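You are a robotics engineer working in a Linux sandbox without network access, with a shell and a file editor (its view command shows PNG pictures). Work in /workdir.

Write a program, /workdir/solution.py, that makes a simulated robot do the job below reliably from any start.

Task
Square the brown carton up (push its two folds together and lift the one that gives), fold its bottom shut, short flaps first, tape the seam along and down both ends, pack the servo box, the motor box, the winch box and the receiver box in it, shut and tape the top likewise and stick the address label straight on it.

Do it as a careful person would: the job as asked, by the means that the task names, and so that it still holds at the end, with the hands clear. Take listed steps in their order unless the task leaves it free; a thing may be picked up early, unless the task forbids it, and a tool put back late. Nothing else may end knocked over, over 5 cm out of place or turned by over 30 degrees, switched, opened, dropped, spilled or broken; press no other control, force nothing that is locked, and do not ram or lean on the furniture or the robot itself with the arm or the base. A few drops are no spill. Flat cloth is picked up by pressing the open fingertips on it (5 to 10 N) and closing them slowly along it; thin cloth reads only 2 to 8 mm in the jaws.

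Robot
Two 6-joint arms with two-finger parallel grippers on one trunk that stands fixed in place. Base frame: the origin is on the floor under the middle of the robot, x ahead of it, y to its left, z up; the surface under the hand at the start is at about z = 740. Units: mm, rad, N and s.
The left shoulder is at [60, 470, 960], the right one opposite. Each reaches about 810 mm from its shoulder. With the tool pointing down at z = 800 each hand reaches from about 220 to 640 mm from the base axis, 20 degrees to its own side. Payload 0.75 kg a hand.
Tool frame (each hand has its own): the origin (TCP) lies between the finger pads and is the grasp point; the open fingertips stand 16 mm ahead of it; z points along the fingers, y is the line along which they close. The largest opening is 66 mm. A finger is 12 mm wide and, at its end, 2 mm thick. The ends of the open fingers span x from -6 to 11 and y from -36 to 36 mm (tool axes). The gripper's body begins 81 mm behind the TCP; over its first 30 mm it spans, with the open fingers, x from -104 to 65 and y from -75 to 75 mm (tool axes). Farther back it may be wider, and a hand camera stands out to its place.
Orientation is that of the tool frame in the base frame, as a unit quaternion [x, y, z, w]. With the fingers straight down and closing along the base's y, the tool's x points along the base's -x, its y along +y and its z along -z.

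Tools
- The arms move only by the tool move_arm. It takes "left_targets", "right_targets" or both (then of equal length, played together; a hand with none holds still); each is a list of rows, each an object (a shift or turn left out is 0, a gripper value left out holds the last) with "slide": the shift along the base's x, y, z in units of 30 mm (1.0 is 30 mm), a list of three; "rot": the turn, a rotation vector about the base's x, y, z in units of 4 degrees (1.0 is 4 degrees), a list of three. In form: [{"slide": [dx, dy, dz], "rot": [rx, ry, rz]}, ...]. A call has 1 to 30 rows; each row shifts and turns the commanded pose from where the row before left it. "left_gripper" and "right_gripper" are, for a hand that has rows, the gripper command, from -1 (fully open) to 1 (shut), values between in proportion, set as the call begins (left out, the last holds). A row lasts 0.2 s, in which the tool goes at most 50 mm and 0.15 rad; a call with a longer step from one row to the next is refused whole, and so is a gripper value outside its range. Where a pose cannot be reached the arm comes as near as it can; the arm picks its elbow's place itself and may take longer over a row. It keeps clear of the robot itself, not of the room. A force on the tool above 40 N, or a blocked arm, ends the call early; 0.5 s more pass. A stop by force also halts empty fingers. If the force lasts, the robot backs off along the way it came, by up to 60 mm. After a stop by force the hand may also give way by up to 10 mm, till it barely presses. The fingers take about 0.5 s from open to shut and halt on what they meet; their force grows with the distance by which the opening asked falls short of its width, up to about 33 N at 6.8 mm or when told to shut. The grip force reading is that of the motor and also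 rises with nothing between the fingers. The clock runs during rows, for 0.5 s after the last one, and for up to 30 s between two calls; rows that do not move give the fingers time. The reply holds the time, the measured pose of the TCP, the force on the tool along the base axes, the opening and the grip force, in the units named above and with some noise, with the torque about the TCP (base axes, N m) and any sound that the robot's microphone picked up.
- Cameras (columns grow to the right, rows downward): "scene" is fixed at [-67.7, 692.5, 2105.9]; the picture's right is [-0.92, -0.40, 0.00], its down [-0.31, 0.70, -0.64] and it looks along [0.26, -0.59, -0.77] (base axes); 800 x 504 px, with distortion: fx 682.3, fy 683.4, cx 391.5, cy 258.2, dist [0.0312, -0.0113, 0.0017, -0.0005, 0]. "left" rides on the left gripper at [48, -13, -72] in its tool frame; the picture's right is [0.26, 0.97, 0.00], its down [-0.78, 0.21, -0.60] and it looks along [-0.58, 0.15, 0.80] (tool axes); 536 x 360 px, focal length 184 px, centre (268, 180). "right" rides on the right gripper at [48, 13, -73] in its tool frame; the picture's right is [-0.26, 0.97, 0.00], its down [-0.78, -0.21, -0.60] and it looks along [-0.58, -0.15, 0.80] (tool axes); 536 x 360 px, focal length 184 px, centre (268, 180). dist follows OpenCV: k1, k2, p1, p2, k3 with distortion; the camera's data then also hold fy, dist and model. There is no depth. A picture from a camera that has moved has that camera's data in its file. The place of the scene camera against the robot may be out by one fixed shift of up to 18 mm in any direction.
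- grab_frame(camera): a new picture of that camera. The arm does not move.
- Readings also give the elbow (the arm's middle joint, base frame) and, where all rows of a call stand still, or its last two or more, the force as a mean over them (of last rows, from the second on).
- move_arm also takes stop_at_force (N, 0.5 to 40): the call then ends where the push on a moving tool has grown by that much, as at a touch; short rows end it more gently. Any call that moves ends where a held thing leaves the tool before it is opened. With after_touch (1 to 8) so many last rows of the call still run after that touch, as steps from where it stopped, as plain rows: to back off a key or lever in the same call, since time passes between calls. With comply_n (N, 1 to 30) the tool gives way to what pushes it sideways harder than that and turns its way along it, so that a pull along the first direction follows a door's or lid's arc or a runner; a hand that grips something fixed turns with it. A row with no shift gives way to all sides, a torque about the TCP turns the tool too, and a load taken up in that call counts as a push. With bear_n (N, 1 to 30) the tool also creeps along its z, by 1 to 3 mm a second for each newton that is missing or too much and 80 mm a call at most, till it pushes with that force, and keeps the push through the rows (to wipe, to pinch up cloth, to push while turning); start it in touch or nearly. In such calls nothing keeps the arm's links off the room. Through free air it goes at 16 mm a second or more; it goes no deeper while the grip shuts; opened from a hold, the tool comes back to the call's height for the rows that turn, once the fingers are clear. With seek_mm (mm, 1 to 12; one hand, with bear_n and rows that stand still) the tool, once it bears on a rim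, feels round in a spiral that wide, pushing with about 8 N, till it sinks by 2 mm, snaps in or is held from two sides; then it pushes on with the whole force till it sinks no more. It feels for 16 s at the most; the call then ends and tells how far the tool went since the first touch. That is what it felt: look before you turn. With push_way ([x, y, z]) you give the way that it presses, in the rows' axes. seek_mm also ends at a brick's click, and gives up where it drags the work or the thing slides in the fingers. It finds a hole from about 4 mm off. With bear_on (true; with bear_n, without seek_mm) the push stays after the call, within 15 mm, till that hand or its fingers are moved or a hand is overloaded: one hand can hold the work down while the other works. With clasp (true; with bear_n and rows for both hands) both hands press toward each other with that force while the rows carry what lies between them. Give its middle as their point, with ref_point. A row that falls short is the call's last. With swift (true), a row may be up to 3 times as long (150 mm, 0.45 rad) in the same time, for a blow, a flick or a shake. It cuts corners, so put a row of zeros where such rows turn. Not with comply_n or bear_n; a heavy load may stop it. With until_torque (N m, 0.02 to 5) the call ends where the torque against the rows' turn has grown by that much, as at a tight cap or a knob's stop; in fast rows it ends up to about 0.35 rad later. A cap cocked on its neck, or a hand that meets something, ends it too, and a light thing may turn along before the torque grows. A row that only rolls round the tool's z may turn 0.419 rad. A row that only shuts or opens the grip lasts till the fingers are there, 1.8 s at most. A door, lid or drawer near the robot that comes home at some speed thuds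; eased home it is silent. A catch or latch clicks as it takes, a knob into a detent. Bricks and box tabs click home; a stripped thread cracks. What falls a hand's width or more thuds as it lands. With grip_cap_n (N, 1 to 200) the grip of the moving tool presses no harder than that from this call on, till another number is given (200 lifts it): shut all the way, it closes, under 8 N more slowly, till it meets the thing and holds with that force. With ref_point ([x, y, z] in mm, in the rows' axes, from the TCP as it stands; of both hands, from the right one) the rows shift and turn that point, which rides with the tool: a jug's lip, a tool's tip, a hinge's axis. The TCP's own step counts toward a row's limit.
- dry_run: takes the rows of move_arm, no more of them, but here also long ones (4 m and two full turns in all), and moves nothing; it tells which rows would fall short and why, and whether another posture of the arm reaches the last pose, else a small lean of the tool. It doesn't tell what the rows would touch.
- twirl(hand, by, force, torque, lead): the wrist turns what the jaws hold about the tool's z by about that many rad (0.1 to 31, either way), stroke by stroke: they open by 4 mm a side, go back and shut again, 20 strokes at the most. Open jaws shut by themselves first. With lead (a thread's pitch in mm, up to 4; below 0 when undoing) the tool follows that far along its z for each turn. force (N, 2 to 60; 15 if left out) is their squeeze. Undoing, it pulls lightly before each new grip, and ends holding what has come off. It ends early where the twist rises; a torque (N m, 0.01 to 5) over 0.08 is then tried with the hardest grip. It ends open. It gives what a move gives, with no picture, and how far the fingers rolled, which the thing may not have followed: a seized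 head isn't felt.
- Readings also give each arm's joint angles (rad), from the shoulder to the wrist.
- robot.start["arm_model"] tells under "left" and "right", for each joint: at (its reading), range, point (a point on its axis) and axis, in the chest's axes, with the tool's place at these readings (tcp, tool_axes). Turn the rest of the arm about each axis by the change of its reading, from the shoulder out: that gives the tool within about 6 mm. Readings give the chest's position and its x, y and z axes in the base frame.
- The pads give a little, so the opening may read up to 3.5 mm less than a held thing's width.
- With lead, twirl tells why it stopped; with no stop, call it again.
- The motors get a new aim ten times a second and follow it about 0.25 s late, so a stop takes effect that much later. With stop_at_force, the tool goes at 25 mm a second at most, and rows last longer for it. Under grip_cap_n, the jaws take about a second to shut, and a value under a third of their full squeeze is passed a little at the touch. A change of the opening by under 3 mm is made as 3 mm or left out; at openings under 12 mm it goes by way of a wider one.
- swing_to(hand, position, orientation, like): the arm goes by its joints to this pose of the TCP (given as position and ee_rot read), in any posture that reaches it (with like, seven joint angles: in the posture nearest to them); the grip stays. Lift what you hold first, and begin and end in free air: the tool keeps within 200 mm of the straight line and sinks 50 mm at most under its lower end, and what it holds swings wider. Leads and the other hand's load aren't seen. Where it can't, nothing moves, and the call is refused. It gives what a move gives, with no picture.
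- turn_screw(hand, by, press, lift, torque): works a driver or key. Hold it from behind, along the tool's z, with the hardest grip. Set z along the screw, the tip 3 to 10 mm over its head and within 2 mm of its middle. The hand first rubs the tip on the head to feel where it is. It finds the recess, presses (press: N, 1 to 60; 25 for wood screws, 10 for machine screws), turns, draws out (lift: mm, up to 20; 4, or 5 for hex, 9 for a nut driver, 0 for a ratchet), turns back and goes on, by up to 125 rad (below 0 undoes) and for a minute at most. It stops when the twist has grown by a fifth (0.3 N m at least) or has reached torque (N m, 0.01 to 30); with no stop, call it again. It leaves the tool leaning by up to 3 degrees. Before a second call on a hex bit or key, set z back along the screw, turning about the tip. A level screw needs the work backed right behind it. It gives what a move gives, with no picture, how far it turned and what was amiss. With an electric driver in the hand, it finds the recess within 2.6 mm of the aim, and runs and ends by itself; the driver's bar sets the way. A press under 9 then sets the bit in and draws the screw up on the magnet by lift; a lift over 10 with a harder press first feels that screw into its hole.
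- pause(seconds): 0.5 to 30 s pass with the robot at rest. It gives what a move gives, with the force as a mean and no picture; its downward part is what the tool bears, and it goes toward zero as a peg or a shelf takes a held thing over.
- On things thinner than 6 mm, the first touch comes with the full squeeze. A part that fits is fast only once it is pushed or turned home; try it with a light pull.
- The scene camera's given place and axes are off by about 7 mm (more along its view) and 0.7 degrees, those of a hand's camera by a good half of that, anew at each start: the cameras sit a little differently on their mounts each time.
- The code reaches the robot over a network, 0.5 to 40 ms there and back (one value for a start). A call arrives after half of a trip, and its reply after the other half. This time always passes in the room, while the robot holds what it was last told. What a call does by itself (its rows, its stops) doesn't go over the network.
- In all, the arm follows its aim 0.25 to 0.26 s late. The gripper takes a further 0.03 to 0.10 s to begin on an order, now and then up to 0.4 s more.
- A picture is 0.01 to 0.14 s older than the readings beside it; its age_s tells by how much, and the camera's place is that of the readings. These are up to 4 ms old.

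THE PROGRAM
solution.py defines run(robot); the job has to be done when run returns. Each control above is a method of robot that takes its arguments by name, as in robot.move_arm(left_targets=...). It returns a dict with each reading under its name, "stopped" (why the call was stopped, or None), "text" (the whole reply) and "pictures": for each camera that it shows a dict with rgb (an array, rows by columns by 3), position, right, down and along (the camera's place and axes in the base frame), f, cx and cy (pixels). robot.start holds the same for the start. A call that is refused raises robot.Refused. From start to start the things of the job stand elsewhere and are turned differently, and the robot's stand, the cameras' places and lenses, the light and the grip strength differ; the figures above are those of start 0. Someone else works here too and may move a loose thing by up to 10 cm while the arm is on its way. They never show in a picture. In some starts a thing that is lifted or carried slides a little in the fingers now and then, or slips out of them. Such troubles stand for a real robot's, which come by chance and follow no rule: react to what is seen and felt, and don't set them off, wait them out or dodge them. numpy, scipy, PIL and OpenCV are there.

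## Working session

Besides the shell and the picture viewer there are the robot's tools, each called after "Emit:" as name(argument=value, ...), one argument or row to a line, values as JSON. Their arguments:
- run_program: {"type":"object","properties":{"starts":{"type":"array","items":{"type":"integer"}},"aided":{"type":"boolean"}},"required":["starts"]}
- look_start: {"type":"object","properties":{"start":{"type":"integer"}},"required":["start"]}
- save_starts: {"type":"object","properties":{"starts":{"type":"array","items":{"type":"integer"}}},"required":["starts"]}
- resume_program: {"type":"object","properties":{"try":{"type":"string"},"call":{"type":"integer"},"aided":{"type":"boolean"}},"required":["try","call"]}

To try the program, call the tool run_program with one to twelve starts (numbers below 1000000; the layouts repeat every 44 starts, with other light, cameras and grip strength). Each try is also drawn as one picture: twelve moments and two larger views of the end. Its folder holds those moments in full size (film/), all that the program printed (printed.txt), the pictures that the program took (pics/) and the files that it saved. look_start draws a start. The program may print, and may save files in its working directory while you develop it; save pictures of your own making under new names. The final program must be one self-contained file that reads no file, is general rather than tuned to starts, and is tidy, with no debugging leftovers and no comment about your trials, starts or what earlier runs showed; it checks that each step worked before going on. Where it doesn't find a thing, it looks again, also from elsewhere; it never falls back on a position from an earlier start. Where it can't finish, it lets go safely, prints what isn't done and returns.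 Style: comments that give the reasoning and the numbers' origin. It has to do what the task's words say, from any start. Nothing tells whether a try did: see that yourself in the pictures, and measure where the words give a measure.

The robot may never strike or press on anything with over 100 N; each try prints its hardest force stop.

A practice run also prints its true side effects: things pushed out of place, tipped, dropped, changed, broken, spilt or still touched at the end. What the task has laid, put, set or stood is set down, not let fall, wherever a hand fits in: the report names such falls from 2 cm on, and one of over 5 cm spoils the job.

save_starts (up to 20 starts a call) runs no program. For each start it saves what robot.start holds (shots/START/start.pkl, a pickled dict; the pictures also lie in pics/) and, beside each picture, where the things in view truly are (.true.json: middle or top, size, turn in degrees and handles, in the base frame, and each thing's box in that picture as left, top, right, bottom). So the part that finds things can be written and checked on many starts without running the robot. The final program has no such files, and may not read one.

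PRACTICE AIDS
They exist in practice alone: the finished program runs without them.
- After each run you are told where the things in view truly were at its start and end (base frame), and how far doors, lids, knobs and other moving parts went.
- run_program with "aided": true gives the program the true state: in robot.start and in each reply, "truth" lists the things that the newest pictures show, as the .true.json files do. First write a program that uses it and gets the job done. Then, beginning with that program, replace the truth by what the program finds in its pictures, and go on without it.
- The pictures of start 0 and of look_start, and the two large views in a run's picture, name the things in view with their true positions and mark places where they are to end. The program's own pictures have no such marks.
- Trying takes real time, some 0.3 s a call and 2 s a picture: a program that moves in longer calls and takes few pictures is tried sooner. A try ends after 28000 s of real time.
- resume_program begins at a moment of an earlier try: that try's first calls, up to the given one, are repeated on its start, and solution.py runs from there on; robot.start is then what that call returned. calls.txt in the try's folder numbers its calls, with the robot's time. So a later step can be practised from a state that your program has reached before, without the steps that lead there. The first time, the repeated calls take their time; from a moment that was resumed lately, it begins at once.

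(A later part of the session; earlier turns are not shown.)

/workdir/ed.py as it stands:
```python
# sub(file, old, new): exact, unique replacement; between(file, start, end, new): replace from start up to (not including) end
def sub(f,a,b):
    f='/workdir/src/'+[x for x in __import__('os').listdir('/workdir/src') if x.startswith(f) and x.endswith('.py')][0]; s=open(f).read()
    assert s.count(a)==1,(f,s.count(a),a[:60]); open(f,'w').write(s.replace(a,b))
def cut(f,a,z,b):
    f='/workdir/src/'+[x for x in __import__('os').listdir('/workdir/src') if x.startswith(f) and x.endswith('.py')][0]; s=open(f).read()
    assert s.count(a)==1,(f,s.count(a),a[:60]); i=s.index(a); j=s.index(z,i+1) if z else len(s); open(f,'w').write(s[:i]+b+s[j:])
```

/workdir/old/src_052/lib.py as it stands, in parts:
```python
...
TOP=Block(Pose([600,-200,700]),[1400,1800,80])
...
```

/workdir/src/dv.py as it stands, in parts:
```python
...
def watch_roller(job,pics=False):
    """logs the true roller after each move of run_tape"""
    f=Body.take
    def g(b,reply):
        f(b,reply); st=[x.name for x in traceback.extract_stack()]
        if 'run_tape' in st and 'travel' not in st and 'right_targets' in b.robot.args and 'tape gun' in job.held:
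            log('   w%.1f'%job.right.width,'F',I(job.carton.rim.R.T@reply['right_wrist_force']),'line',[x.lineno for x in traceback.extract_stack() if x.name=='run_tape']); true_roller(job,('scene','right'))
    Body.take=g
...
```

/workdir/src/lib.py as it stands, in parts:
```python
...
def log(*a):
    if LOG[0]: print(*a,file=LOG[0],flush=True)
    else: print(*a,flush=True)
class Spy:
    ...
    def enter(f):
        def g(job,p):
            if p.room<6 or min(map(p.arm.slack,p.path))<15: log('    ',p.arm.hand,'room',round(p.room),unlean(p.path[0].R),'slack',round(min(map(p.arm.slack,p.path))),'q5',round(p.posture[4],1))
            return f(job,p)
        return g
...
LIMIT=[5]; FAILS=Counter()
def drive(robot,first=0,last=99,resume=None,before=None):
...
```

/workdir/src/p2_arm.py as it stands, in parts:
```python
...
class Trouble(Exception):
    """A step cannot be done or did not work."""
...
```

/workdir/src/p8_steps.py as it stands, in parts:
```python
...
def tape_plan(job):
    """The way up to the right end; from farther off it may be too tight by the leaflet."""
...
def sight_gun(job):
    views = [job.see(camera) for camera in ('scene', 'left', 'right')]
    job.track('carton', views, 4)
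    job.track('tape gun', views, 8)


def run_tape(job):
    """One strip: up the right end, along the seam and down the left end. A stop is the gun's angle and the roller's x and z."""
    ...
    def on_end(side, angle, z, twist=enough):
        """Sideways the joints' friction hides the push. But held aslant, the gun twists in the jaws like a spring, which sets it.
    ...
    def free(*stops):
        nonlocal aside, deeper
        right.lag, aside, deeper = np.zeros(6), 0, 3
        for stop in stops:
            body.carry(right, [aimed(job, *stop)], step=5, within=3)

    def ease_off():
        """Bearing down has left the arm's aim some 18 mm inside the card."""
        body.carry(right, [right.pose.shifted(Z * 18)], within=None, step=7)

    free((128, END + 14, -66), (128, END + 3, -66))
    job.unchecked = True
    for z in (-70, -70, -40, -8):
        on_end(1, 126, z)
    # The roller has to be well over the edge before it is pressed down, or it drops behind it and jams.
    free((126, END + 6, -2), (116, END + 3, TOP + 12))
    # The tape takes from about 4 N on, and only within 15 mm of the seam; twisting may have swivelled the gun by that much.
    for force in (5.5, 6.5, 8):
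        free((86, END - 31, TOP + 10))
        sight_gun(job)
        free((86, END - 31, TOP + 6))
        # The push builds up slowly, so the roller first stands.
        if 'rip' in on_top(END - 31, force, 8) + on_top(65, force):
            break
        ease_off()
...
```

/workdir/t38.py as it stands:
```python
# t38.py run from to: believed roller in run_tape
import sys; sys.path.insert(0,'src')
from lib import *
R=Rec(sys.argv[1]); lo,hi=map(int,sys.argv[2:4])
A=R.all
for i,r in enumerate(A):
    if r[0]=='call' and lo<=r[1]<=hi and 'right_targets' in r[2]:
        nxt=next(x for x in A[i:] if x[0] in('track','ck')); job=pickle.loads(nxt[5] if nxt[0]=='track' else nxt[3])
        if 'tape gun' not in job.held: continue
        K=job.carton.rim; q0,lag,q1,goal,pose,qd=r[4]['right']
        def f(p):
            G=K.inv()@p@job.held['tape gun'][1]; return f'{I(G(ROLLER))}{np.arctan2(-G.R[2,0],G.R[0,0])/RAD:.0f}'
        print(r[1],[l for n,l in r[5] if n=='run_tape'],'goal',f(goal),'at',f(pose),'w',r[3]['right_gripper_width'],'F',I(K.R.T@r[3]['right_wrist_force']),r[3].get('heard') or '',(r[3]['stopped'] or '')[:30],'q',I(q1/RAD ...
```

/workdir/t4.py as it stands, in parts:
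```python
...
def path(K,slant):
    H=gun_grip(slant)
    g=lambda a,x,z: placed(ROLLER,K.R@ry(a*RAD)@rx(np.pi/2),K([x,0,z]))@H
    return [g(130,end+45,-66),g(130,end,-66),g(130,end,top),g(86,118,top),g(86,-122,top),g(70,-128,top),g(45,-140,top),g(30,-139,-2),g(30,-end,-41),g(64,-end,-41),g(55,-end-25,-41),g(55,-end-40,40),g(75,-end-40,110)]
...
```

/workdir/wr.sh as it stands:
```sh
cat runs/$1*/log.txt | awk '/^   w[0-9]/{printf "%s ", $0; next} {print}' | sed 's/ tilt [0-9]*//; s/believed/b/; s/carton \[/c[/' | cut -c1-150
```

```bash
cd /workdir && cat src/p2_arm.py && python3 t38.py 122/61 304 325
```

```text
# ---------------------------------------------------------------- moving

class Trouble(Exception):
    """A step cannot be done or did not work."""


# The joints as fitted to their readings: springs that sag under the arm's weight, with a friction
# that lets them trail their aim, the more so the more they carry.
STIFF = vec(215, 215, 215, 80, 165, 80)      # N m a radian
WEIGHTS = vec(9.7, 3.8, 2.7)                 # N at elbow, wrist and tool
FRICTION, LOAD_FRICTION = vec(0.18, 0.69, 0.32, 0.16, 0.25, 0.21) * RAD, 0.41
ROWS = 30                                    # the most in one call
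OPEN = 66.0


@lru_cache(maxsize=None)
def hand_balls(width):
    """The gripper as balls (x, y, z, radius) in the tool frame, from its data and its pictures."""
    balls = []
    for s in (1, -1):
        for z, half_x, r, gap in ((14.5, 4, 1.5, 0), (8, 5, 3, 0), (-3, 7, 4.5, 1), (-14, 8, 6.5, 2),
                                  (-27, 10, 9, 3), (-42, 14, 11, 4), (-56, 17, 11, 5), (-70, 14, 11, 5)):
            balls += [(2 + x, s * (width / 2 + gap + r), z, r) for x in (-half_x, half_x)]
    balls += [(x, y, -91, 13) for x in (-12, 12) for y in np.linspace(-64, 64, 7)]       # rail
    balls += [(52, y, -82, 15) for y in (-12, 12)]                                       # camera
    balls += [(x, y, z, r) for x, z, r in ((-45, -128, 14), (-70, -128, 17), (-88, -118, 17), (-95, -107, 11))
              for y in (r - 25, 25 - r)]                                                 # its stalk
    balls += [(0, 0, z, 30) for z in (-125, -160, -195)]                                 # wrist
    return np.array(balls, float)


class Arm(Links):
    def __init__(self, hand):
        super().__init__(hand)
        self.told = Links(hand)        # the arm as the robot takes it to be
        self.offset = np.zeros(6)      # true joint angle minus its reading
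        self.lag = np.zeros(6)         # aim minus reading, but for the sag
        self.goal = None               # the true pose last asked for
        self.asked = OPEN              # the opening last asked for
        self.load = None               # balls round what it holds, in the tool frame
        self.bearing = False           # whether it was left pressing down

    def correct(self, errors):
        """Takes in the errors of its six readings (degrees) and of its shoulder's pose."""
        self.offset, self.shoulder = errors[:6] * RAD, self.told.shoulder @ nudge(errors[6:])
        return self

    def holding(self, balls=None, pose=Pose()):
        """The arm as it stands now, bare or with the balls of a thing at a pose in its tool frame."""
        arm = copy(self)
        arm.load = None if balls is None else np.column_stack([pose(balls[:, :3]), balls[:, 3]])
        return arm

    def read(self, reply):
        self.q = np.array(reply[self.hand + '_joint angles'])[[0, 1, 3, 4, 5, 6]]
        self.width, self.squeeze = reply[self.hand + '_gripper_width'], reply[self.hand + '_gripper_force']

    @property
    def joints(self):
        return self.q + self.offset

    @property
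    def pose(self):
        return self.forward(self.joints)

    def balls(self, q=None):
        """Hand, load and links as balls in the base frame."""
        tool, elbow, wrist = self.chain(self.joints if q is None else q)
        own = hand_balls(round(self.width))
        own = own if self.load is None else np.vstack([own, self.load])
        t = np.linspace(0.1, 1, 7)[:, None]
        links = np.vstack([wrist + t * (elbow - wrist), elbow + t[:5] * (self.shoulder.p - elbow)])
        return np.vstack([np.column_stack([tool(own[:, :3]), own[:, 3]]), np.column_stack([links, [42.0] * len(links)])])

    def sag(self, q):
        """How far the arm's weight takes each joint past its aim."""
        def energy(q):
            tool, elbow, wrist = self.chain(q)
            return WEIGHTS @ (elbow[2], wrist[2], tool.p[2]) / 1000

        return (energy(q) - np.array([energy(q + 1e-4 * e) for e in np.eye(6)])) / 1e-4 / STIFF

    def lead(self, lag, q):
        """The part of a lag that friction accounts for. A little too small a lead converges; too large a one would hunt."""
        most = 0.9 * (FRICTION + LOAD_FRICTION * np.abs(self.sag(q)))
        return np.clip(lag, -most, most)

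    def braced(self, pose, force, standing=False):
        """What to ask of the soft arm so that it is at `pose` while its tips push with `force`.

        While the arm stands, friction carries the load on its three pitch joints.
        """
        q = self.follow(pose, self.joints)
        give = self.jacobian(q) @ force / 1000 / STIFF
        return self.forward(q + give * (vec(1, 0, 0, 1, 0, 1) if standing else 1))


class Body:
    """Both arms, commanded in true poses."""

    def __init__(self, robot):
        self.robot = robot
        self.left, self.right = self.arms = Arm('left'), Arm('right')
        self.take(robot.start)
        for arm in self.arms:
            arm.goal = arm.pose

    def take(self, reply):
        self.reply = reply
        for arm in self.arms:
            arm.read(reply)

    def call(self, control, **arguments):
        try:
            self.take(getattr(self.robot, control)(**arguments))
        except self.robot.Refused as refusal:
            raise Trouble('the robot refused a move (%s)' % refusal)

    def other(self, arm):
        return self.right if arm is self.left else self.left

    def play(self, tracks, press=(), unled=(), grips=None, rest=0, **options):
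        """Runs one pose or posture a row for each arm in `tracks`; tells why it stopped, or None.

        The aim is raised by the sag, and led by the friction in the way that each joint moves.
        An arm in `press` is meant to be held back by something, so its lag is taken as real. For
        a free arm any lag beyond the friction is a drift or a load, and is made up for.
        """
        count = max(len(t) for t in tracks.values())
        for first in range(0, count, ROWS - rest):
            call, aims = dict(options), {}
            for arm, track in tracks.items():
                q, lag = arm.q, arm.lag
                before = arm.told.forward(q + lag - arm.sag(q))
                rows = []
                for k in range(first, min(first + ROWS - rest, count)):
                    to = track[min(k, len(track) - 1)]
                    arm.goal = to if isinstance(to, Pose) else arm.forward(to)
                    step = (arm.follow(to, q + arm.offset) if isinstance(to, Pose) else to) - arm.offset - q
                    q = q + step
                    lag = arm.lead(lag + 8 * step, q) * (arm not in unled)
                    aim = arm.told.forward(q + lag - arm.sag(q))
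                    slide, rot = aim.p - before.p, turn_of(aim.R @ before.R.T)
                    # A row may go 50 mm and 0.15 rad; what is left over goes into the next one.
                    part = min(1, 49 / (np.linalg.norm(slide) + 1e-9), 0.147 / (np.linalg.norm(rot) + 1e-9))
                    before = before.toward(aim, part)
                    rows.append({'slide': (part * slide / 30).tolist(), 'rot': (part * rot / (4 * RAD)).tolist()})
                aims[arm] = arm.told.follow(before, q)
                call[arm.hand + '_targets'] = rows + [{'slide': [0, 0, 0]}] * rest
            for arm, width in (grips or {}).items():
                arm.asked = width
                call[arm.hand + '_gripper'] = float(np.clip(1 - 2 * width / OPEN, -1, 1))
            self.call('move_arm', **call)
            stopped = self.reply['stopped']
            for arm, aim in aims.items():
                lag = aim - arm.q + arm.sag(arm.q)
                arm.lag = lag if arm in press else arm.lead(lag, arm.q)
                if stopped:      # the robot then aims at where it is
                    arm.goal, arm.lag = arm.pose, arm.sag(arm.q)
            if stopped:
                return stopped
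        return None

    def move(self, paths, step=30.0, **options):
        """Straight pieces through the given poses, the arms keeping time with each other."""
        tracks = {arm: [] for arm in paths}
        at = {arm: arm.goal if arm in options.get('press', ()) else arm.pose for arm in paths}
        for k in range(max(len(p) for p in paths.values())):
            to = {arm: path[min(k, len(path) - 1)] for arm, path in paths.items()}
            gaps = [at[arm].gap(to[arm]) for arm in paths]
            n = int(np.ceil(max(1, *[max(d / step, a / min(0.12, step / 150)) for d, a in gaps])))
            for arm in paths:
                tracks[arm] += [at[arm].toward(to[arm], (i + 1) / n) for i in range(n)]
            at = to
        return self.play(tracks, **options)

    def go(self, arm, *path, within=None, **options):
        """Moves one arm; with `within` it then corrects till it is that near (mm)."""
        stopped = self.move({arm: path}, **options)
        for _ in range(4 if within else 0):
            d, a = arm.pose.gap(path[-1])
            if stopped or (d < within and a < within / 150):
                break
            stopped = self.move({arm: [path[-1]]})
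        return stopped

    def carry(self, arm, path, within=2, **options):
        """Moves a hand that holds something."""
        if self.go(arm, *path, within=within, **options):
            raise Trouble('the %s hand was stopped or lost its hold' % arm.hand)

    def push(self, arm, path, **options):
        """Moves one arm against something that holds it back."""
        if self.move({arm: path}, press=[arm], **options):
            raise Trouble('the %s hand was stopped' % arm.hand)

    def turn_wrist_over(self, arm):
        """Next to a straight wrist the tool's poses do not tell its two rolls apart, so this goes by the joints."""
        q = arm.q * vec(1, 1, 1, 1, -1, 1)
        to = arm.told.forward(q)
        self.call('swing_to', hand=arm.hand, position=to.p.tolist(), orientation=Rot.from_matrix(to.R).as_quat().tolist(),
                  like=np.insert(q, 2, 0).tolist())
        arm.goal, arm.lag = arm.pose, q - arm.q + arm.sag(arm.q)
        if np.abs(q - arm.q).max() > 0.2:
            raise Trouble('the %s wrist does not turn over' % arm.hand)

    def hands(self, widths, **options):
        """Sets the openings while the arms stand still."""
        call = {}
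        for arm, width in widths.items():
            if width != arm.asked or options:
                arm.asked = width
                call[arm.hand + '_targets'] = [{'slide': [0, 0, 0]}] * 3
                call[arm.hand + '_gripper'] = float(np.clip(1 - 2 * width / OPEN, -1, 1))
        if call:
            self.call('move_arm', **call, **options)

    def grip(self, arm, width, **options):
        self.hands({arm: width}, **options)
        return arm.width
305 [637] goal [150,0,-66]128 at [146,-1,-78]130 w 21.8 F [12,8,-11]   q [-6,38,97,-56,-70,73]
306 [637] goal [150,0,-66]128 at [149,-1,-68]129 w 21.8 F [-1,0,-12]   q [-6,37,97,-56,-70,73]
307 [637] goal [150,0,-66]128 at [150,-1,-65]128 w 21.8 F [-2,0,-13]   q [-6,36,96,-57,-70,73]
308 [637] goal [139,0,-66]128 at [140,0,-64]128 w 21.8 F [12,7,-11]   q [-5,35,99,-56,-70,71]
309 [640] goal [101,0,-27]142 at [115,0,-30]139 w 24.9 F [16,6,-11]   q [-5,32,103,-53,-67,81]
310 [640] goal [96,0,-27]142 at [108,0,-26]140 w 26.0 F [17,6,-11]   q [-4,31,104,-52,-67,80]
311 [640] goal [96,0,3]142 at [105,0,-2]140 w 26.0 F [4,-1,-13]   q [-4,28,103,-55,-64,84]
312 [640] goal [95,-1,35]142 at [104,0,31]140 w 26.0 F [4,-1,-14] rip  q [-4,24,102,-56,-62,89]
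313 [642] goal [142,0,-2]126 at [133,1,17]127 w 22.4 F [-10,-6,-1]   q [-5,26,97,-60,-65,81]
314 [642] goal [142,0,-2]126 at [144,0,-1]125 w 22.0 F [2,2,1]   q [-5,27,97,-60,-65,77]
315 [642] goal [142,0,-2]126 at [143,0,-2]126 w 22.0 F [1,0,1]   q [-5,27,97,-59,-65,78]
316 [642] goal [139,0,26]116 at [139,1,23]116 w 21.8 F [11,8,-8]   q [-3,20,100,-61,-63,72]
317 [642] goal [139,0,26]116 at [138,0,26]116 w 21.8 F [11,10,-7]   q [-3,20,100,-61,-63,72]
318 [645] goal [105,0,24]86 at [104,-2,33]86 w 21.8 F [10,8,-7]   q [6,3,116,-58,-61,40]
319 [645] goal [105,0,24]86 at [106,0,29]85 w 21.8 F [4,2,0]   q [7,3,117,-56,-61,37]
320 [645] goal [105,0,24]86 at [105,0,29]86 w 21.8 F [-7,-8,-5]   q [7,3,117,-56,-61,38]
321 [645] goal [105,0,24]86 at [104,0,24]86 w 21.8 F [-8,-7,-4]   q [7,3,117,-56,-61,38]
325 [647] goal [105,0,19]86 at [106,2,14]87 w 21.8 F [0,1,-10]   q [7,3,116,-58,-59,41]
```

```bash
cd /workdir && cat > solution.py <<'EOF'
import sys; sys.path.insert(0,'/workdir/src')
from lib import *
def run(robot):
    LIMIT[0]=1
    drive(robot,0,0,resume=('122/61',304),before=tape_test)
EOF
```

```text
(no output)
```

Emit:
resume_program(
  try="122_start61",
  call=304,
  aided=true,
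)

```text
start 61: the program ran to its end; ended at 728 s after 190 calls; force stops 0; side effects: none; picture: runs/123_start61/film.png
truly, at the start (base frame, mm): brown carton middle [465.0, -215.0, 742.0], turned -79.0 degrees; servo box middle [389.0, 111.0, 765.0], turned -93.0 degrees; brown carton inside top [421.0, -224.0, 828.0], turned -79.0 degrees; motor box middle [384.0, 11.0, 769.0], turned -93.0 degrees; winch box middle [483.0, 107.0, 767.0], turned -93.0 degrees; receiver box middle [478.0, 7.0, 761.0], turned -93.0 degrees; address label middle [619.0, 32.0, 815.0], turned -90.0 degrees; goods board middle [434.0, 59.0, 744.0], turned -93.0 degrees; brown carton left bottom flap middle [370.0, -198.0, 749.0], turned to 0.0 degrees (shut 90.0, open 0.0); brown carton front bottom flap middle [373.0, -233.0, 742.0], turned to 0.0 degrees (shut 90.0, open 0.0); brown carton left wall middle [458.0, -181.0, 749.0], turned to 2.0 degrees (shut 90.0, open 0.0); label feeder middle [645.0, 32.0, 777.0], turned -90.0 degrees; brown carton back bottom flap middle [406.0, -400.0, 752.0], turned to 0.0 degrees (shut 90.0, open 0.0); brown carton left top flap middle [546.0, -163.0, 749.0], turned to 0.0 degrees (shut 90.0, open 0.0); brown carton front top flap middle [557.0, -197.0, 742.0], turned to 0.0 degrees (shut 90.0, open 0.0); brown carton back wall middle [498.0, -382.0, 752.0], turned to 178.0 degrees (shut 90.0, open 0.0)
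truly, at the end (base frame, mm): brown carton middle [361.0, -272.0, 876.0], turned -38.0 degrees; servo box middle [389.0, 111.0, 765.0], turned -93.0 degrees; brown carton inside top [415.0, -204.0, 921.0], turned -38.0 degrees; receiver box middle [478.0, 7.0, 761.0], turned -93.0 degrees; address label middle [619.0, 32.0, 815.0], turned -90.0 degrees; brown carton front bottom flap middle [388.0, -238.0, 927.0], turned to 90.2 degrees (shut 90.0, open 0.0); brown carton right bottom flap middle [479.0, -253.0, 923.0], turned to 90.0 degrees (shut 90.0, open 0.0); brown carton right wall middle [513.0, -281.0, 876.0], turned to 88.5 degrees (shut 90.0, open 0.0); red tape gun middle [519.0, -604.0, 769.0], turned 35.0 degrees; brown carton front top flap middle [361.0, -272.0, 783.0], turned to -0.1 degrees (shut 90.0, open 0.0); brown carton left bottom flap middle [355.0, -157.0, 923.0], turned to 90.0 degrees (shut 90.0, open 0.0); brown carton back bottom flap middle [446.0, -172.0, 927.0], turned to 90.3 degrees (shut 90.0, open 0.0); brown carton right top flap middle [512.0, -281.0, 787.0], turned to -0.0 degrees (shut 90.0, open 0.0); brown carton left wall middle [321.0, -129.0, 876.0], turned to 88.5 degrees (shut 90.0, open 0.0); brown carton back wall middle [472.0, -138.0, 876.0], turned to 91.5 degrees (shut 90.0, open 0.0)
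truly, parts that move: brown carton left bottom flap turns from 90 (shut) to 0 (open) degrees: 0 at the start, -29.2 to 97.2 on the way, 90 at the end; brown carton front bottom flap turns from 90 (shut) to 0 (open) degrees: 0 at the start, -1.5 to 90.3 on the way, 90.2 at the end; brown carton left wall turns from 90 (shut) to 0 (open) degrees: 2 at the start, 2 to 135 on the way, 88.5 at the end; brown carton back bottom flap turns from 90 (shut) to 0 (open) degrees: 0 at the start, -15.3 to 90.3 on the way, 90.3 at the end; brown carton left top flap turns from 90 (shut) to 0 (open) degrees: 0 at the start, 0 to 0 on the way, 0 at the end; brown carton front top flap turns from 90 (shut) to 0 (open) degrees: 0 at the start, -3.6 to 1 on the way, -0.1 at the end; brown carton back wall turns from 90 (shut) to 0 (open) degrees: 178 at the start, 45 to 178 on the way, 91.5 at the end; brown carton right bottom flap turns from 90 (shut) to 0 (open) degrees: -0 at the start, -1 to 106.2 on the way, 90 at the end
DONE
```

```bash
cd /workdir && bash wr.sh 123 | head -70
```

```text
  309 track carton slr 162/98%/1.8 b[418,-200,876] y52 W89 fb86 lb91 bb86 rb84 | err[0,1,-1] y0 W0 
  309 track gun slr 120/93%/2.6 [649,-383,935] y140 held[48,-17,-9][0,11,0] | err[2,-3,-1] y0
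309 t554 run_tape
   w21.8 F [12,7,-12] line [637] 312 b [150,-1,-74] 129 true [143,1,-72] 129 side -0 c[1,0,1] -0
   w21.8 F [12,7,-12] line [637] 315 b [151,0,-67] 128 true [146,0,-66] 128 side 1 c[1,0,1] -0
   w21.8 F [12,8,-12] line [637] 318 b [141,-1,-66] 128 true [136,0,-67] 128 side -0 c[1,0,1] -0
   w25.1 F [15,5,-11] line [640] 321 b [114,-1,-31] 139 true [135,-6,-70] 126 side 3 c[0,-1,1] -0
   w25.5 F [13,3,-7] line [640] 324 b [111,0,-31] 139 true [136,-4,-74] 124 side 3 c[0,-1,1] -0
   w25.7 F [6,-1,-13] line [640] 327 b [106,0,-5] 139 true [135,-1,-50] 124 side 1 c[-2,-1,3] -0
   >>328 heard: rip
   w25.7 F [5,-1,-13] line [640] 330 b [105,0,28] 139 true [135,-1,-19] 124 side 1 c[-3,-1,4] -0
   w22.7 F [-11,-6,-2] line [642] 333 b [132,1,16] 127 true [135,5,0] 122 side 3 c[1,0,1] -0
   w22.0 F [1,1,-1] line [642] 336 b [144,-1,-1] 125 true [140,3,-12] 123 side 3 c[1,0,1] -0
   w21.8 F [14,8,-8] line [642] 339 b [140,-1,22] 117 true [137,3,13] 115 side 1 c[1,0,1] -0
   w21.8 F [12,8,-7] line [642] 342 b [140,1,25] 116 true [137,3,15] 114 side 3 c[1,0,1] -0
   w21.8 F [11,8,-6] line [645] 345 b [101,0,34] 86 true [100,2,25] 86 side 3 c[1,0,1] -0
   w21.8 F [1,3,-1] line [645] 348 b [106,-1,31] 85 true [106,1,23] 84 side 3 c[1,0,1] -0
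   w21.8 F [-4,-6,-4] line [645] 351 b [103,0,31] 86 true [102,2,22] 85 side 3 c[1,0,1] -0
   w21.8 F [-8,-7,-3] line [645] 354 b [104,0,23] 86 true [104,4,14] 86 side 3 c[1,0,1] -0
  357 track carton slr 146/99%/2.1 b[418,-199,876] y52 W89 fb84 lb91 bb84 rb84 | err[0,1,-1] y0 W1 
  357 track gun slr 96/92%/2.6 [533,-289,1087] y-20 held[54,-17,-9][0,10,0] | err[0,-2,1] y-3
   w21.8 F [0,0,-11] line [647] 360 b [108,3,15] 86 true [107,5,14] 86 side 0 c[1,-1,1] 0
   w21.8 F [10,9,-7] line [647] 363 b [107,0,20] 86 true [103,3,19] 86 side 1 c[1,-1,1] 0
   >>364 heard: rip
   w21.8 F [1,3,6] line [649] 366 b [108,2,16] 85 true [105,0,13] 85 side 2 c[1,-1,1] 0
   >>367 heard: rip
   w21.8 F [9,6,7] line [649] 369 b [71,2,15] 84 true [65,-4,14] 85 side 3 c[1,-1,1] 0
   >>370 heard: rip
   w21.8 F [7,6,7] line [655] 372 b [26,1,16] 84 true [22,-6,14] 85 side 4 c[1,-1,1] 0
   >>373 heard: rip
   w21.8 F [8,7,8] line [655] 375 b [-13,1,15] 84 true [-18,-6,14] 85 side 4 c[1,-1,1] 0
   >>384 heard: rip, rip
   w21.8 F [6,7,7] line [661] 386 b [-64,1,15] 85 true [-68,-5,13] 85 side 1 c[1,-3,1] -0
   >>387 heard: rip
   w21.8 F [3,8,8] line [661] 389 b [-114,0,15] 86 true [-120,-6,14] 86 side 1 c[1,-3,1] -0
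   w21.8 F [1,2,-11] line [665] 392 b [-113,1,14] 85 true [-118,-6,15] 86 side 0 c[1,-3,1] -0
   w21.8 F [3,-10,-5] line [666] 395 b [-130,0,25] 70 true [-135,2,24] 71 side -3 c[1,-3,1] -0
   w21.8 F [1,0,2] line [666] 398 b [-129,2,24] 70 true [-131,2,24] 70 side -4 c[1,-3,1] -0
   w21.8 F [-1,-1,3] line [666] 401 b [-128,0,20] 70 true [-131,1,20] 70 side -4 c[1,-3,1] -0
  404 track carton slr 235/94%/1.7 b[418,-201,876] y52 W88 fb82 lb91 bb79 rb84 | err[1,1,-1] y0 W-0 fb=90 bb=90
  404 track gun slr 96/90%/2.6 [315,-121,1098] y-45 held[53,-17,-11][0,12,0] | err[1,-2,1] y-0
   w21.8 F [6,-9,-3] line [668] 407 b [-139,-3,6] 45 true [-141,1,4] 45 side -1 c[-1,-1,1] 0
   w21.8 F [0,-1,-11] line [668] 410 b [-140,0,10] 45 true [-141,3,8] 45 side 0 c[-1,-1,1] 0
   w21.8 F [-4,7,-12] line [668] 413 b [-140,0,12] 45 true [-140,2,9] 45 side -1 c[-1,-1,1] 0
   w21.8 F [-5,12,-7] line [668] 416 b [-141,0,14] 45 true [-140,1,13] 45 side 0 c[-1,-1,1] 0
   w21.8 F [2,1,1] line [668] 419 b [-138,-1,-6] 35 true [-139,0,-8] 35 side 1 c[-1,-1,1] 0
   w22.0 F [-8,10,-11] line [670] 422 b [-131,-1,-13] 35 true [-136,0,-20] 37 side 1 c[-1,-1,1] 0
   w25.5 F [-5,1,-14] line [673] 425 b [-107,2,21] 22 true [-137,3,-20] 37 side 4 c[-1,-1,1] 0
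   >>426 heard: rip
   w26.0 F [-9,10,-8] line [673] 428 b [-105,0,22] 22 true [-136,2,-23] 38 side 4 c[-1,-1,1] 0
   w26.2 F [-3,2,4] line [677] 431 b [-104,-1,9] 22 true [-137,1,-38] 38 side 6 c[0,-1,1] -0
   w26.2 F [-5,2,4] line [677] 434 b [-105,1,-8] 21 true [-137,1,-55] 38 side 6 c[0,-1,1] -0
   >>435 heard: snap
   w26.2 F [-8,10,-9] line [680] 437 b [-97,-1,-20] 33 true [-139,1,-60] 49 side 5 c[0,-1,1] 0
   w24.4 F [1,0,-14] line [682] 440 b [-159,-3,-41] 58 true [-196,2,-58] 69 side 3 c[0,-1,1] -0
   w24.2 F [3,-7,-1] line [682] 443 b [-167,0,-38] 59 true [-204,3,-55] 70 side 5 c[0,-1,1] -0
   w24.2 F [0,-1,0] line [682] 446 b [-167,2,-44] 58 true [-202,4,-61] 69 side 5 c[0,-1,1] -0
   w24.2 F [0,1,-14] line [682] 449 b [-178,1,25] 58 true [-212,7,9] 68 side 4 c[0,-1,1] -0
   w24.2 F [0,1,-14] line [682] 452 b [-175,-1,32] 58 true [-211,5,15] 69 side 4 c[0,-1,1] -0
   w22.7 F [-2,1,-12] line [683] 455 b [-178,2,111] 75 true [-195,7,104] 79 side 5 c[0,-1,1] -0
   w22.7 F [-5,11,-1] line [683] 458 b [-177,2,113] 76 true [-194,5,105] 80 side 5 c[0,-1,1] -0
   w22.4 F [-3,12,-4] line [683] 461 b [-176,0,111] 75 true [-192,5,102] 80 side 4 c[0,-1,1] -0
465 t663 put_gun_back
  467 track gun sr 113/85%/2.8 [289,-98,1177] y-28 held[61,-13,-10][0,10,4] | err[1,-3,1] y-2
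     right room 0 (66, 73, -75) slack 143 q5 -1.7
  473 track gun sr 170/84%/2.5 [530,-623,973] y-36 held[62,-14,-5][0,7,4] | err[0,1,-2] y1
     right room 0 (63, 72, -75) slack 136 q5 -1.7
479 t693 check_tape
  483 track carton l 93/100%/1.9 b[414,-203,876] y51 W89 fb90 lb90 bb90 rb90 | err[-2,-1,-1] y-0 W0 
  485 track carton l 104/97%/2.0 b[415,-202,876] y51 W88 fb90 lb90 bb90 rb90 | err[-1,0,-1] y-1 W-0 
```

```bash
cd /workdir && cat t47.py && python3 lg.py 122/61 370 400 -a | cut -c1-170 | head -30; for r in 113 114 115 116; do bash wr.sh $r 2>/dev/null | grep -n "" | sed -n 1,22p | grep -E "w[0-9]|heard" | cut -c1-130 | head -16; echo; done
```

```text
# montage of the tape-check pictures (and the last picture) of each try of a run, from pics/ alone
import sys,glob,re,cv2,numpy as np
rows=[]
for d in sorted(sum((glob.glob(f'/workdir/runs/{a.replace("/","_start")}') + glob.glob(f'/workdir/runs/{a}_start*') for a in sys.argv[1:]),[])):
    kinds=[l.split()[-1] for l in open(d+'/calls.txt') if re.match(r'\d+ ',l)]
    pics=sorted((int(re.search(r'/(\d+)_',f[len(d)+4:])[1]),f) for f in glob.glob(d+'/pics/*.png'))
    grabs=[k+1 for k,x in enumerate(kinds) if x=='grab_frame']; pics=[f for n,f in pics if n>0]
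    assert len(pics)==len(grabs),(len(pics),len(grabs))
    single=lambda n:kinds[n-2]!='grab_frame'
    seq=[(n,f,f.split('_')[-1][0]) for n,f in zip(grabs,pics)]; tiles=[]
    for i in range(len(seq)-2):
        a=seq[i:i+3]
        if a[0][0]>200 and ''.join(x[2] for x in a)=='llr' and all(single(x[0]) for x in a):
            if a[2][0]-a[0][0]<16: tiles+=[(n,f) for n,f,_ in a]
    ims=[]
    for n,f in tiles:
        im=cv2.imread(f)[0:250,128:408].copy(); cv2.putText(im,f'{d.split("/")[-1]} {n}',(2,12),0,.45,(0,255,255),1); ims.append(im)
    for k in range(0,max(len(ims),1),6): rows.append(np.hstack((ims[k:k+6]+[np.zeros((250,280,3),np.uint8)]*6)[:6]))
cv2.imwrite('/workdir/v/a.png',np.vstack(rows))
##### 122_start61
370 put_gun_back
 372 gun sr 117/86%/2.8 [288,-98,1177] y-26 held[62,-13,-10][0,10,4] | err[1,-3,1] y-2
     right room 0 (66, 73, -75) slack 143 q5 -1.7
 379 gun sr 173/91%/2.3 [534,-620,972] y-34 held[65,-12,-1][0,4,5] | err[0,2,-2] y0
     right room 0 (59, 71, -78) slack 138 q5 -1.6
 389 gun slr 164/84%/1.4 [520,-605,769] y35 | err[-1,-3,0] y0
 391 sl 198/83%/1.8 b[415,-201,876] y53 W89 fb86 lb91 bb86 rb84 | err[-1,1,-1] y1 W1
391 check_tape
 395 l 93/78%/1.9 b[414,-203,876] y52 W89 fb90 lb90 bb90 rb90 | err[-3,-1,-1] y0 W1
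 397 l 100/100%/2.0 b[414,-201,876] y51 W89 fb90 lb90 bb90 rb90 | err[-2,1,-1] y0 W1
 400 r 100/97%/1.9 b[418,-204,876] y52 W89 fb90 lb90 bb90 rb90 | err[2,-2,-1] y0 W0
4:   w21.6 F [12,6,-11] line [599] 272 b [162,-1,-74] 130 true [161,2,-76] 130 side 1 c[0,1,0] 1
5:   w21.6 F [12,6,-12] line [599] 275 b [163,1,-66] 128 true [162,3,-68] 128 side 2 c[0,1,0] 1
6:   w21.6 F [11,7,-10] line [599] 278 b [139,0,-65] 128 true [137,3,-68] 128 side 1 c[1,1,0] 1
7:   w22.2 F [17,4,-12] line [602] 281 b [132,0,-56] 130 true [136,-2,-66] 127 side 3 c[0,1,0] 1
8:   w23.2 F [17,6,-11] line [602] 284 b [124,0,-54] 131 true [136,-2,-72] 124 side 4 c[0,1,0] 1
9:   >>285 heard: rip
10:   w23.2 F [5,-3,-14] line [602] 287 b [123,0,-29] 130 true [136,0,-49] 123 side 2 c[0,1,1] 1
11:   >>288 heard: rip
12:   w23.2 F [5,-2,-12] line [602] 290 b [122,1,2] 130 true [136,1,-19] 123 side 3 c[0,1,1] 1
13:   w23.2 F [-11,-5,-1] line [604] 293 b [130,3,15] 128 true [145,8,-5] 120 side 4 c[1,1,0] 1
14:   w23.2 F [2,1,2] line [604] 296 b [142,0,-1] 126 true [158,4,-21] 118 side 3 c[1,1,0] 1
15:   w22.6 F [12,7,-9] line [604] 299 b [139,-1,21] 117 true [152,5,7] 111 side 4 c[1,1,0] 1
16:   w22.6 F [12,7,-7] line [604] 302 b [140,-1,24] 116 true [152,4,11] 111 side 5 c[1,1,0] 1
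17:   w21.6 F [10,7,-6] line [604] 305 b [103,1,23] 86 true [105,7,18] 85 side 9 c[1,1,0] 1
18:   w21.6 F [0,1,6] line [606] 308 b [105,2,19] 86 true [105,4,14] 85 side 10 c[1,1,0] 1
19:   w21.6 F [9,6,7] line [608] 311 b [71,3,19] 84 true [71,0,14] 84 side 12 c[1,1,0] 1

4:   w21.7 F [13,9,-14] line [599] 718 b [161,-1,-76] 130 true [159,-2,-73] 130 side 1 c[0,1,-2] -0
5:   w21.7 F [13,9,-15] line [599] 721 b [164,1,-65] 128 true [164,-1,-63] 127 side 2 c[0,1,-2] -0
6:   w21.7 F [12,9,-13] line [599] 724 b [139,2,-65] 128 true [137,-1,-64] 128 side 2 c[0,1,-2] -0
7:   >>725 heard: rip
8:   w22.0 F [15,7,-14] line [602] 727 b [131,0,-55] 131 true [136,-6,-61] 128 side 2 c[0,1,-2] -0
9:   w22.8 F [16,7,-10] line [602] 730 b [125,0,-50] 131 true [135,-5,-62] 125 side 4 c[0,1,-2] -0
10:   >>731 heard: rip, snap, rip
11:   w23.2 F [15,8,-14] line [602] 733 b [119,0,-27] 130 true [136,-4,-46] 122 side 3 c[0,1,-2] -0
12:   >>734 heard: rip, rip
13:   w23.6 F [13,6,-13] line [602] 736 b [117,0,4] 131 true [137,-3,-18] 121 side 4 c[0,1,-2] -0
14:   w21.7 F [-11,-7,0] line [604] 739 b [127,1,16] 128 true [125,4,12] 127 side 3 c[0,1,-2] -0
15:   w21.7 F [-11,-7,0] line [604] 742 b [140,-2,-3] 126 true [140,0,-7] 125 side 4 c[0,1,-2] -0
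16:   w21.7 F [12,8,-11] line [604] 745 b [138,0,21] 116 true [138,0,17] 115 side 2 c[0,1,-2] -0
17:   w21.7 F [12,9,-10] line [604] 748 b [140,0,23] 116 true [139,0,21] 115 side 3 c[0,1,-2] -0
18:   w21.7 F [10,9,-9] line [604] 751 b [104,2,24] 86 true [107,3,22] 85 side 3 c[0,1,-2] -0
19:   w21.7 F [10,9,-8] line [604] 754 b [104,-1,22] 86 true [108,1,20] 85 side 4 c[0,1,-2] -0

4:   w21.6 F [10,5,-14] line [602] 273 b [144,-1,-76] 130 true [142,2,-79] 129 side -1 c[0,1,0] 1
5:   w21.6 F [-2,-1,-12] line [602] 276 b [147,-1,-68] 128 true [145,2,-70] 128 side -0 c[0,1,0] 1
6:   w21.6 F [-4,-1,-9] line [602] 279 b [150,0,-65] 128 true [149,3,-68] 127 side 2 c[1,1,0] 1
7:   w21.6 F [11,7,-11] line [602] 282 b [141,0,-66] 128 true [138,2,-69] 128 side 1 c[1,1,0] 1
8:   w22.2 F [17,4,-12] line [605] 285 b [131,-1,-55] 130 true [136,-2,-66] 127 side 3 c[0,1,0] 1
9:   w23.2 F [17,5,-11] line [605] 288 b [125,0,-53] 131 true [135,-2,-70] 125 side 3 c[0,1,0] 1
10:   >>289 heard: rip
11:   w23.2 F [5,-2,-13] line [605] 291 b [122,0,-28] 131 true [137,0,-50] 123 side 1 c[1,1,1] 1
12:   >>292 heard: rip
13:   w23.2 F [5,-1,-13] line [605] 294 b [121,1,3] 130 true [136,1,-18] 123 side 1 c[1,1,1] 1
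14:   w23.2 F [-12,-5,-3] line [607] 297 b [130,1,16] 128 true [145,7,-5] 121 side 3 c[1,1,1] 1
15:   w23.2 F [2,0,0] line [607] 300 b [144,-1,-2] 126 true [158,3,-21] 119 side 3 c[1,1,0] 1
16:   w22.6 F [11,7,-8] line [607] 303 b [139,0,23] 117 true [153,5,9] 111 side 5 c[1,1,0] 1
17:   w22.6 F [11,5,-10] line [607] 306 b [139,-1,27] 116 true [151,4,14] 111 side 5 c[1,1,0] 1
18:   w21.6 F [9,8,-6] line [610] 309 b [102,1,31] 86 true [104,6,26] 85 side 11 c[1,1,0] 1
19:   w21.6 F [5,3,0] line [610] 312 b [103,0,29] 85 true [104,5,24] 85 side 9 c[1,1,0] 1

8:   w21.8 F [13,7,-12] line [602] 232 b [148,-1,-76] 130 true [144,0,-79] 130 side -1 c[2,-1,1] 0
9:   w21.8 F [13,8,-11] line [602] 235 b [151,1,-65] 128 true [146,1,-68] 128 side -1 c[2,-1,1] 0
10:   w21.8 F [14,8,-12] line [602] 238 b [139,-1,-67] 128 true [137,0,-71] 128 side -0 c[2,-1,1] 0
11:   w26.5 F [17,5,-10] line [605] 241 b [109,-2,-18] 143 true [136,-6,-71] 126 side 1 c[2,-1,1] 0
12:   w27.3 F [18,6,-11] line [605] 244 b [104,0,-18] 144 true [137,-4,-77] 124 side 1 c[2,-1,1] 0
13:   w27.8 F [6,-1,-12] line [605] 247 b [102,2,8] 143 true [137,-1,-55] 122 side 0 c[2,-1,1] 0
14:   >>248 heard: rip
15:   w28.1 F [5,1,-12] line [605] 250 b [100,0,41] 144 true [135,-2,-21] 123 side 1 c[2,-1,1] -0
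16:   w23.4 F [-12,-7,-3] line [607] 253 b [133,1,19] 127 true [143,6,-8] 120 side 3 c[2,-1,1] 0
17:   w22.9 F [0,1,0] line [607] 256 b [144,0,2] 125 true [151,3,-22] 119 side 4 c[2,-1,1] 0
18:   w22.9 F [2,0,0] line [607] 259 b [143,0,-3] 126 true [148,2,-26] 121 side 3 c[2,-1,1] 0
19:   w22.1 F [13,9,-7] line [607] 262 b [138,1,20] 117 true [136,6,5] 115 side 5 c[2,-1,1] 0
20:   w21.8 F [13,8,-7] line [607] 265 b [139,0,26] 116 true [138,4,10] 114 side 5 c[2,-1,1] 0
21:   w21.8 F [10,9,-6] line [610] 268 b [105,-3,31] 86 true [105,2,19] 85 side 5 c[2,-1,1] 0
22:   w21.8 F [3,3,1] line [610] 271 b [105,-1,33] 85 true [106,2,20] 84 side 6 c[2,-1,1] 0
```

```bash
cd /workdir && python3 - <<'EOF'
from ed import *
sub('p8', """    for z in (-70, -70, -40, -8):
        on_end(1, 126, z)
    # The roller has to be well over the edge before it is pressed down, or it drops behind it and jams.
    free((126, END + 6, -2), (116, END + 3, TOP + 12))
""", """    # Dragged upward, the roller trails by 12 mm; if it left the wall short of the edge, the tape would break there.
    for z in (-70, -70, -40, -12, 8):
        on_end(1, 126, z)
    # The roller has to be well over the edge before it is pressed down, or it drops behind it and jams.
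    free((126, END + 6, 10), (116, END + 3, TOP + 14))
""")
EOF
cat >> src/dv.py <<'EOF'
def tape_start(job):
    """only the first half of a strip"""
    def stop(arm,*a): raise Trouble('enough')
    watch_roller(job); job.enter(tape_plan(job)); sight_gun(job); job.lift_off=stop
    try: run_tape(job)
    except Trouble as t: log(t)
    del job.lift_off
    raise SystemExit
EOF
cat > solution.py <<'EOF'
import sys; sys.path.insert(0,'/workdir/src')
from lib import *
def run(robot):
    LIMIT[0]=1
    try: drive(robot,0,0,resume=('122/61',304),before=tape_start)
    except SystemExit: pass
EOF
grep -n "def drive" -A32 src/lib.py; python3 lg.py 122/61 780 965 | cut -c1-190 | head -90
```

```text
154:def drive(robot,first=0,last=99,resume=None,before=None):
155-    globals()['print']=lambda *a,**k:_print(*a,**{'file':LOG[0],**k})
156-    LOG[0]=open('log.txt','w'); REC[0]=open('rec.pkl','wb'); instrument(); t0=time.time()
157-    def fh(f):
158-        def g(job):
159-            FAILS['all']+=1
160-            if FAILS['all']>=LIMIT[0]: raise Abort('too many troubles')
161-            f(job)
162-        return g
163-    wrap(None,'free_hands',fh)
164-    try:
165-        job=restore(robot,*resume) if resume else Job(Spy(robot))
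166-        job.body.job=job
167-        for a in job.body.arms: a.bearing=getattr(a,'bearing',False)
168-        if before: before(job)
169-        for k,(what,nxt) in list(enumerate(STAGES))[first:last]:
170-            record('ck',job.body.robot.n,what,frozen(job),dict(TR)); log(f'== {job.body.robot.n} stage {k} {what}'); pursue(job,nxt)
171-            if k==0:
172-                t=TR.get('brown carton')
173-                if t: job.gauge=(job.carton.pose.p-t['centre'])*(1,1,0)
174-                log('gauge',I(job.gauge),*[n.split()[0][:2]+state(job,n).replace(' ','') for n in job.places])
175-        LIMIT[0]=99; free_hands(job); job.body.hands({arm: OPEN for arm in job.body.arms}); end='DONE'
176-    except Exception as e:
177-        end='FAILED '+repr(e)[:80]; log(traceback.format_exc(limit=-4) if not isinstance(e,(Trouble,Abort)) else '')
178-    log(end,f'{(time.time()-t0)/60:.0f} min cpu {time.process_time():.0f}'); _print(end)
179-exec(compile(open('/workdir/src/dv.py').read(),'dv','exec'),globals())
##### 122_start61
>>780 r 782 r 788 snap
796 put_gun_back
 798 gun sr 156/74%/2.7! [291,-104,1175] y-28 held[71,-17,-3][1,2,1] | err[2,-3,1] y-1
     right room 0 (58, 70, -74) slack 139 q5 -1.6
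 805 gun sr 89/99%/5.0! [511,-689,985] y-65 held[59,-16,-31][0,29,1] | err[0,0,-1] y-2
  !!805 put_gun_back: Trouble('the right hand does not reach the tape gun') line [556, 527]
Once more, as the right hand does not reach the tape gun.
806 put_gun_back
     right room 0 (81, 65, -74) slack 135 q5 -1.7
     right room 0 (55, 67, -81) slack 137 q5 -1.5
830 check_tape
The tape on the carton's bottom could not be seen to be whole.
== 847 stage 3
850 slide_shut [455,-210]
 865 slr 259/34%/1.6! b[456,-209,876] y11 W88 fb90 lb90 bb90 rb90 | err[55,5,-1] y-2 W-0
 865 hunt slr found b[402,-213,876] y13 W88 fb90 lb90 bb90 rb90 | err[1,1,-1] y0 W-0
865 slide_shut [455,-210]
 879 slr 261/34%/1.6! b[454,-211,876] y10 W88 fb90 lb90 bb90 rb90 | err[50,7,-1] y-2 W-0
 879 hunt slr found b[405,-217,876] y12 W88 fb90 lb90 bb90 rb90 | err[0,1,-1] y0 W-0
879 slide_shut [455,-210]
 893 slr 265/33%/1.6! b[455,-210,876] y10 W88 fb90 lb90 bb90 rb90 | err[50,6,-1] y-2 W-0
 893 hunt slr found b[406,-215,876] y12 W88 fb90 lb90 bb90 rb90 | err[1,1,-1] y0 W-0
893 slide_shut [455,-210]
 906 slr 257/33%/1.6! b[454,-210,876] y10 W88 fb90 lb90 bb90 rb90 | err[46,5,-1] y-2 W-0
 906 hunt slr found b[409,-215,876] y12 W88 fb90 lb90 bb90 rb90 | err[1,0,-1] y0 W-0
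906 slide_shut [455,-210]
 921 slr 259/33%/1.6! b[454,-210,876] y10 W88 fb90 lb90 bb90 rb90 | err[45,6,-1] y-2 W-0
 921 hunt slr found b[410,-214,876] y13 W88 fb90 lb90 bb90 rb90 | err[0,1,-1] y1 W-0
921 slide_shut [455,-210]
 935 slr 261/34%/1.7! b[455,-210,876] y10 W88 fb90 lb90 bb90 rb90 | err[45,5,-1] y-2 W-0
 935 hunt slr found b[411,-214,876] y12 W88 fb90 lb90 bb90 rb90 | err[1,1,-1] y0 W-0
935 slide_shut [455,-210]
 948 slr 270/35%/1.7! b[454,-210,876] y10 W88 fb90 lb90 bb90 rb90 | err[44,5,-1] y-2 W-0
 948 hunt slr found b[410,-214,876] y12 W88 fb90 lb90 bb90 rb90 | err[0,1,-1] y0 W-0
948 slide_shut [455,-210]
 963 slr 262/36%/1.7! b[454,-210,876] y10 W88 fb90 lb90 bb90 rb90 | err[44,5,-1] y-2 W-0
 963 hunt slr found b[411,-214,876] y12 W88 fb90 lb90 bb90 rb90 | err[0,0,-1] y0 W0
963 slide_shut [455,-210]
```

Emit:
resume_program(
  try="122_start61",
  call=304,
  aided=true,
)

```text
start 61: the program ran to its end; ended at 553 s after 4 calls; force stops 0; side effects: post carton back bottom is still touched; post carton front bottom is still touched; post gun is still touched; post gun does not stay where it was left; picture: runs/124_start61/film.png
truly, at the start (base frame, mm): brown carton middle [465.0, -215.0, 742.0], turned -79.0 degrees; servo box middle [389.0, 111.0, 765.0], turned -93.0 degrees; brown carton inside top [421.0, -224.0, 828.0], turned -79.0 degrees; motor box middle [384.0, 11.0, 769.0], turned -93.0 degrees; winch box middle [483.0, 107.0, 767.0], turned -93.0 degrees; receiver box middle [478.0, 7.0, 761.0], turned -93.0 degrees; address label middle [619.0, 32.0, 815.0], turned -90.0 degrees; goods board middle [434.0, 59.0, 744.0], turned -93.0 degrees; brown carton left bottom flap middle [370.0, -198.0, 749.0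], turned to 0.0 degrees (shut 90.0, open 0.0); brown carton front bottom flap middle [373.0, -233.0, 742.0], turned to 0.0 degrees (shut 90.0, open 0.0); brown carton left wall middle [458.0, -181.0, 749.0], turned to 2.0 degrees (shut 90.0, open 0.0); label feeder middle [645.0, 32.0, 777.0], turned -90.0 degrees; brown carton back bottom flap middle [406.0, -400.0, 752.0], turned to 0.0 degrees (shut 90.0, open 0.0); brown carton left top flap middle [546.0, -163.0, 749.0], turned to 0.0 degrees (shut 90.0, open 0.0); brown carton front top flap middle [557.0, -197.0, 742.0], turned to 0.0 degrees (shut 90.0, open 0.0); brown carton back wall middle [498.0, -382.0, 752.0], turned to 178.0 degrees (shut 90.0, open 0.0)
truly, at the end (base frame, mm): brown carton middle [363.0, -270.0, 876.0], turned -38.0 degrees; servo box middle [389.0, 111.0, 765.0], turned -93.0 degrees; brown carton inside top [417.0, -202.0, 921.0], turned -38.0 degrees; motor box middle [382.0, 22.0, 769.0], turned -98.0 degrees; winch box middle [483.0, 107.0, 767.0], turned -93.0 degrees; address label middle [619.0, 32.0, 815.0], turned -90.0 degrees; brown carton left bottom flap middle [356.0, -155.0, 923.0], turned to 90.0 degrees (shut 90.0, open 0.0); brown carton left wall middle [323.0, -128.0, 876.0], turned to 88.7 degrees (shut 90.0, open 0.0); red tape gun middle [647.0, -383.0, 935.0], turned 140.0 degrees; brown carton front bottom flap middle [390.0, -237.0, 927.0], turned to 90.3 degrees (shut 90.0, open 0.0); brown carton back bottom flap middle [447.0, -171.0, 927.0], turned to 90.3 degrees (shut 90.0, open 0.0); brown carton back wall middle [474.0, -137.0, 876.0], turned to 91.3 degrees (shut 90.0, open 0.0); brown carton left top flap middle [323.0, -128.0, 786.0], turned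 to 0.0 degrees (shut 90.0, open 0.0); brown carton right bottom flap middle [480.0, -252.0, 923.0], turned to 90.0 degrees (shut 90.0, open 0.0); brown carton front top flap middle [362.0, -271.0, 783.0], turned to -1.5 degrees (shut 90.0, open 0.0); brown carton right wall middle [514.0, -279.0, 876.0], turned to 88.7 degrees (shut 90.0, open 0.0)
truly, parts that move: brown carton left bottom flap turns from 90 (shut) to 0 (open) degrees: 0 at the start, 0 to 90 on the way, 90 at the end; brown carton front bottom flap turns from 90 (shut) to 0 (open) degrees: 0 at the start, 0 to 90.3 on the way, 90.3 at the end; brown carton left wall turns from 90 (shut) to 0 (open) degrees: 2 at the start, 2 to 88.7 on the way, 88.7 at the end; brown carton back bottom flap turns from 90 (shut) to 0 (open) degrees: 0 at the start, 0 to 90.3 on the way, 90.3 at the end; brown carton left top flap turns from 90 (shut) to 0 (open) degrees: 0 at the start, 0 to 0 on the way, 0 at the end; brown carton front top flap turns from 90 (shut) to 0 (open) degrees: 0 at the start, -1.5 to 0 on the way, -1.5 at the end; brown carton back wall turns from 90 (shut) to 0 (open) degrees: 178 at the start, 91.3 to 178 on the way, 91.3 at the end; brown carton right bottom flap turns from 90 (shut) to 0 (open) degrees: 90 at the start, 90 to 90 on the way, 90 at the end
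FAILED AttributeError("Can't get local object 'tape_start.<locals>.stop'")
```

```bash
cd /workdir && bash wr.sh 124 | head -40
```

```text
  308 track carton slr 162/97%/1.8 b[417,-200,876] y52 W89 fb86 lb91 bb86 rb84 | err[-1,1,-1] y0 W0 
  308 track gun slr 124/91%/2.6 [650,-383,935] y141 held[48,-17,-9][0,11,0] | err[3,-3,0] y1
308 t553 run_tape
Traceback (most recent call last):
  File "/workdir/src/lib.py", line 168, in drive
    if before: before(job)
               ~~~~~~^^^^^
  File "dv", line 58, in tape_start
    def tpose(t,z=None):
             ^^^^^^^^^^^
  File "/workdir/src/lib.py", line 123, in g
    r=job.body.robot; log(f'{r.n} t{r.t:.0f} {n}',*[x if isinstance(x,(str,int)) else I(x) if isinstance(x,np.ndarray) else '' for x in a]); record('c
                                                                                                                                                      
  File "/workdir/src/lib.py", line 78, in frozen
    b=job.body; r,rep=b.robot,b.reply; b.robot=b.reply=None; d=pickle.dumps(job); b.robot,b.reply=r,rep; return d
                                                               ~~~~~~~~~~~~^^^^^
AttributeError: Can't get local object 'tape_start.<locals>.stop'

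FAILED AttributeError("Can't get local object 'tape_start.<locals>.stop'") 0 min cpu 1
```

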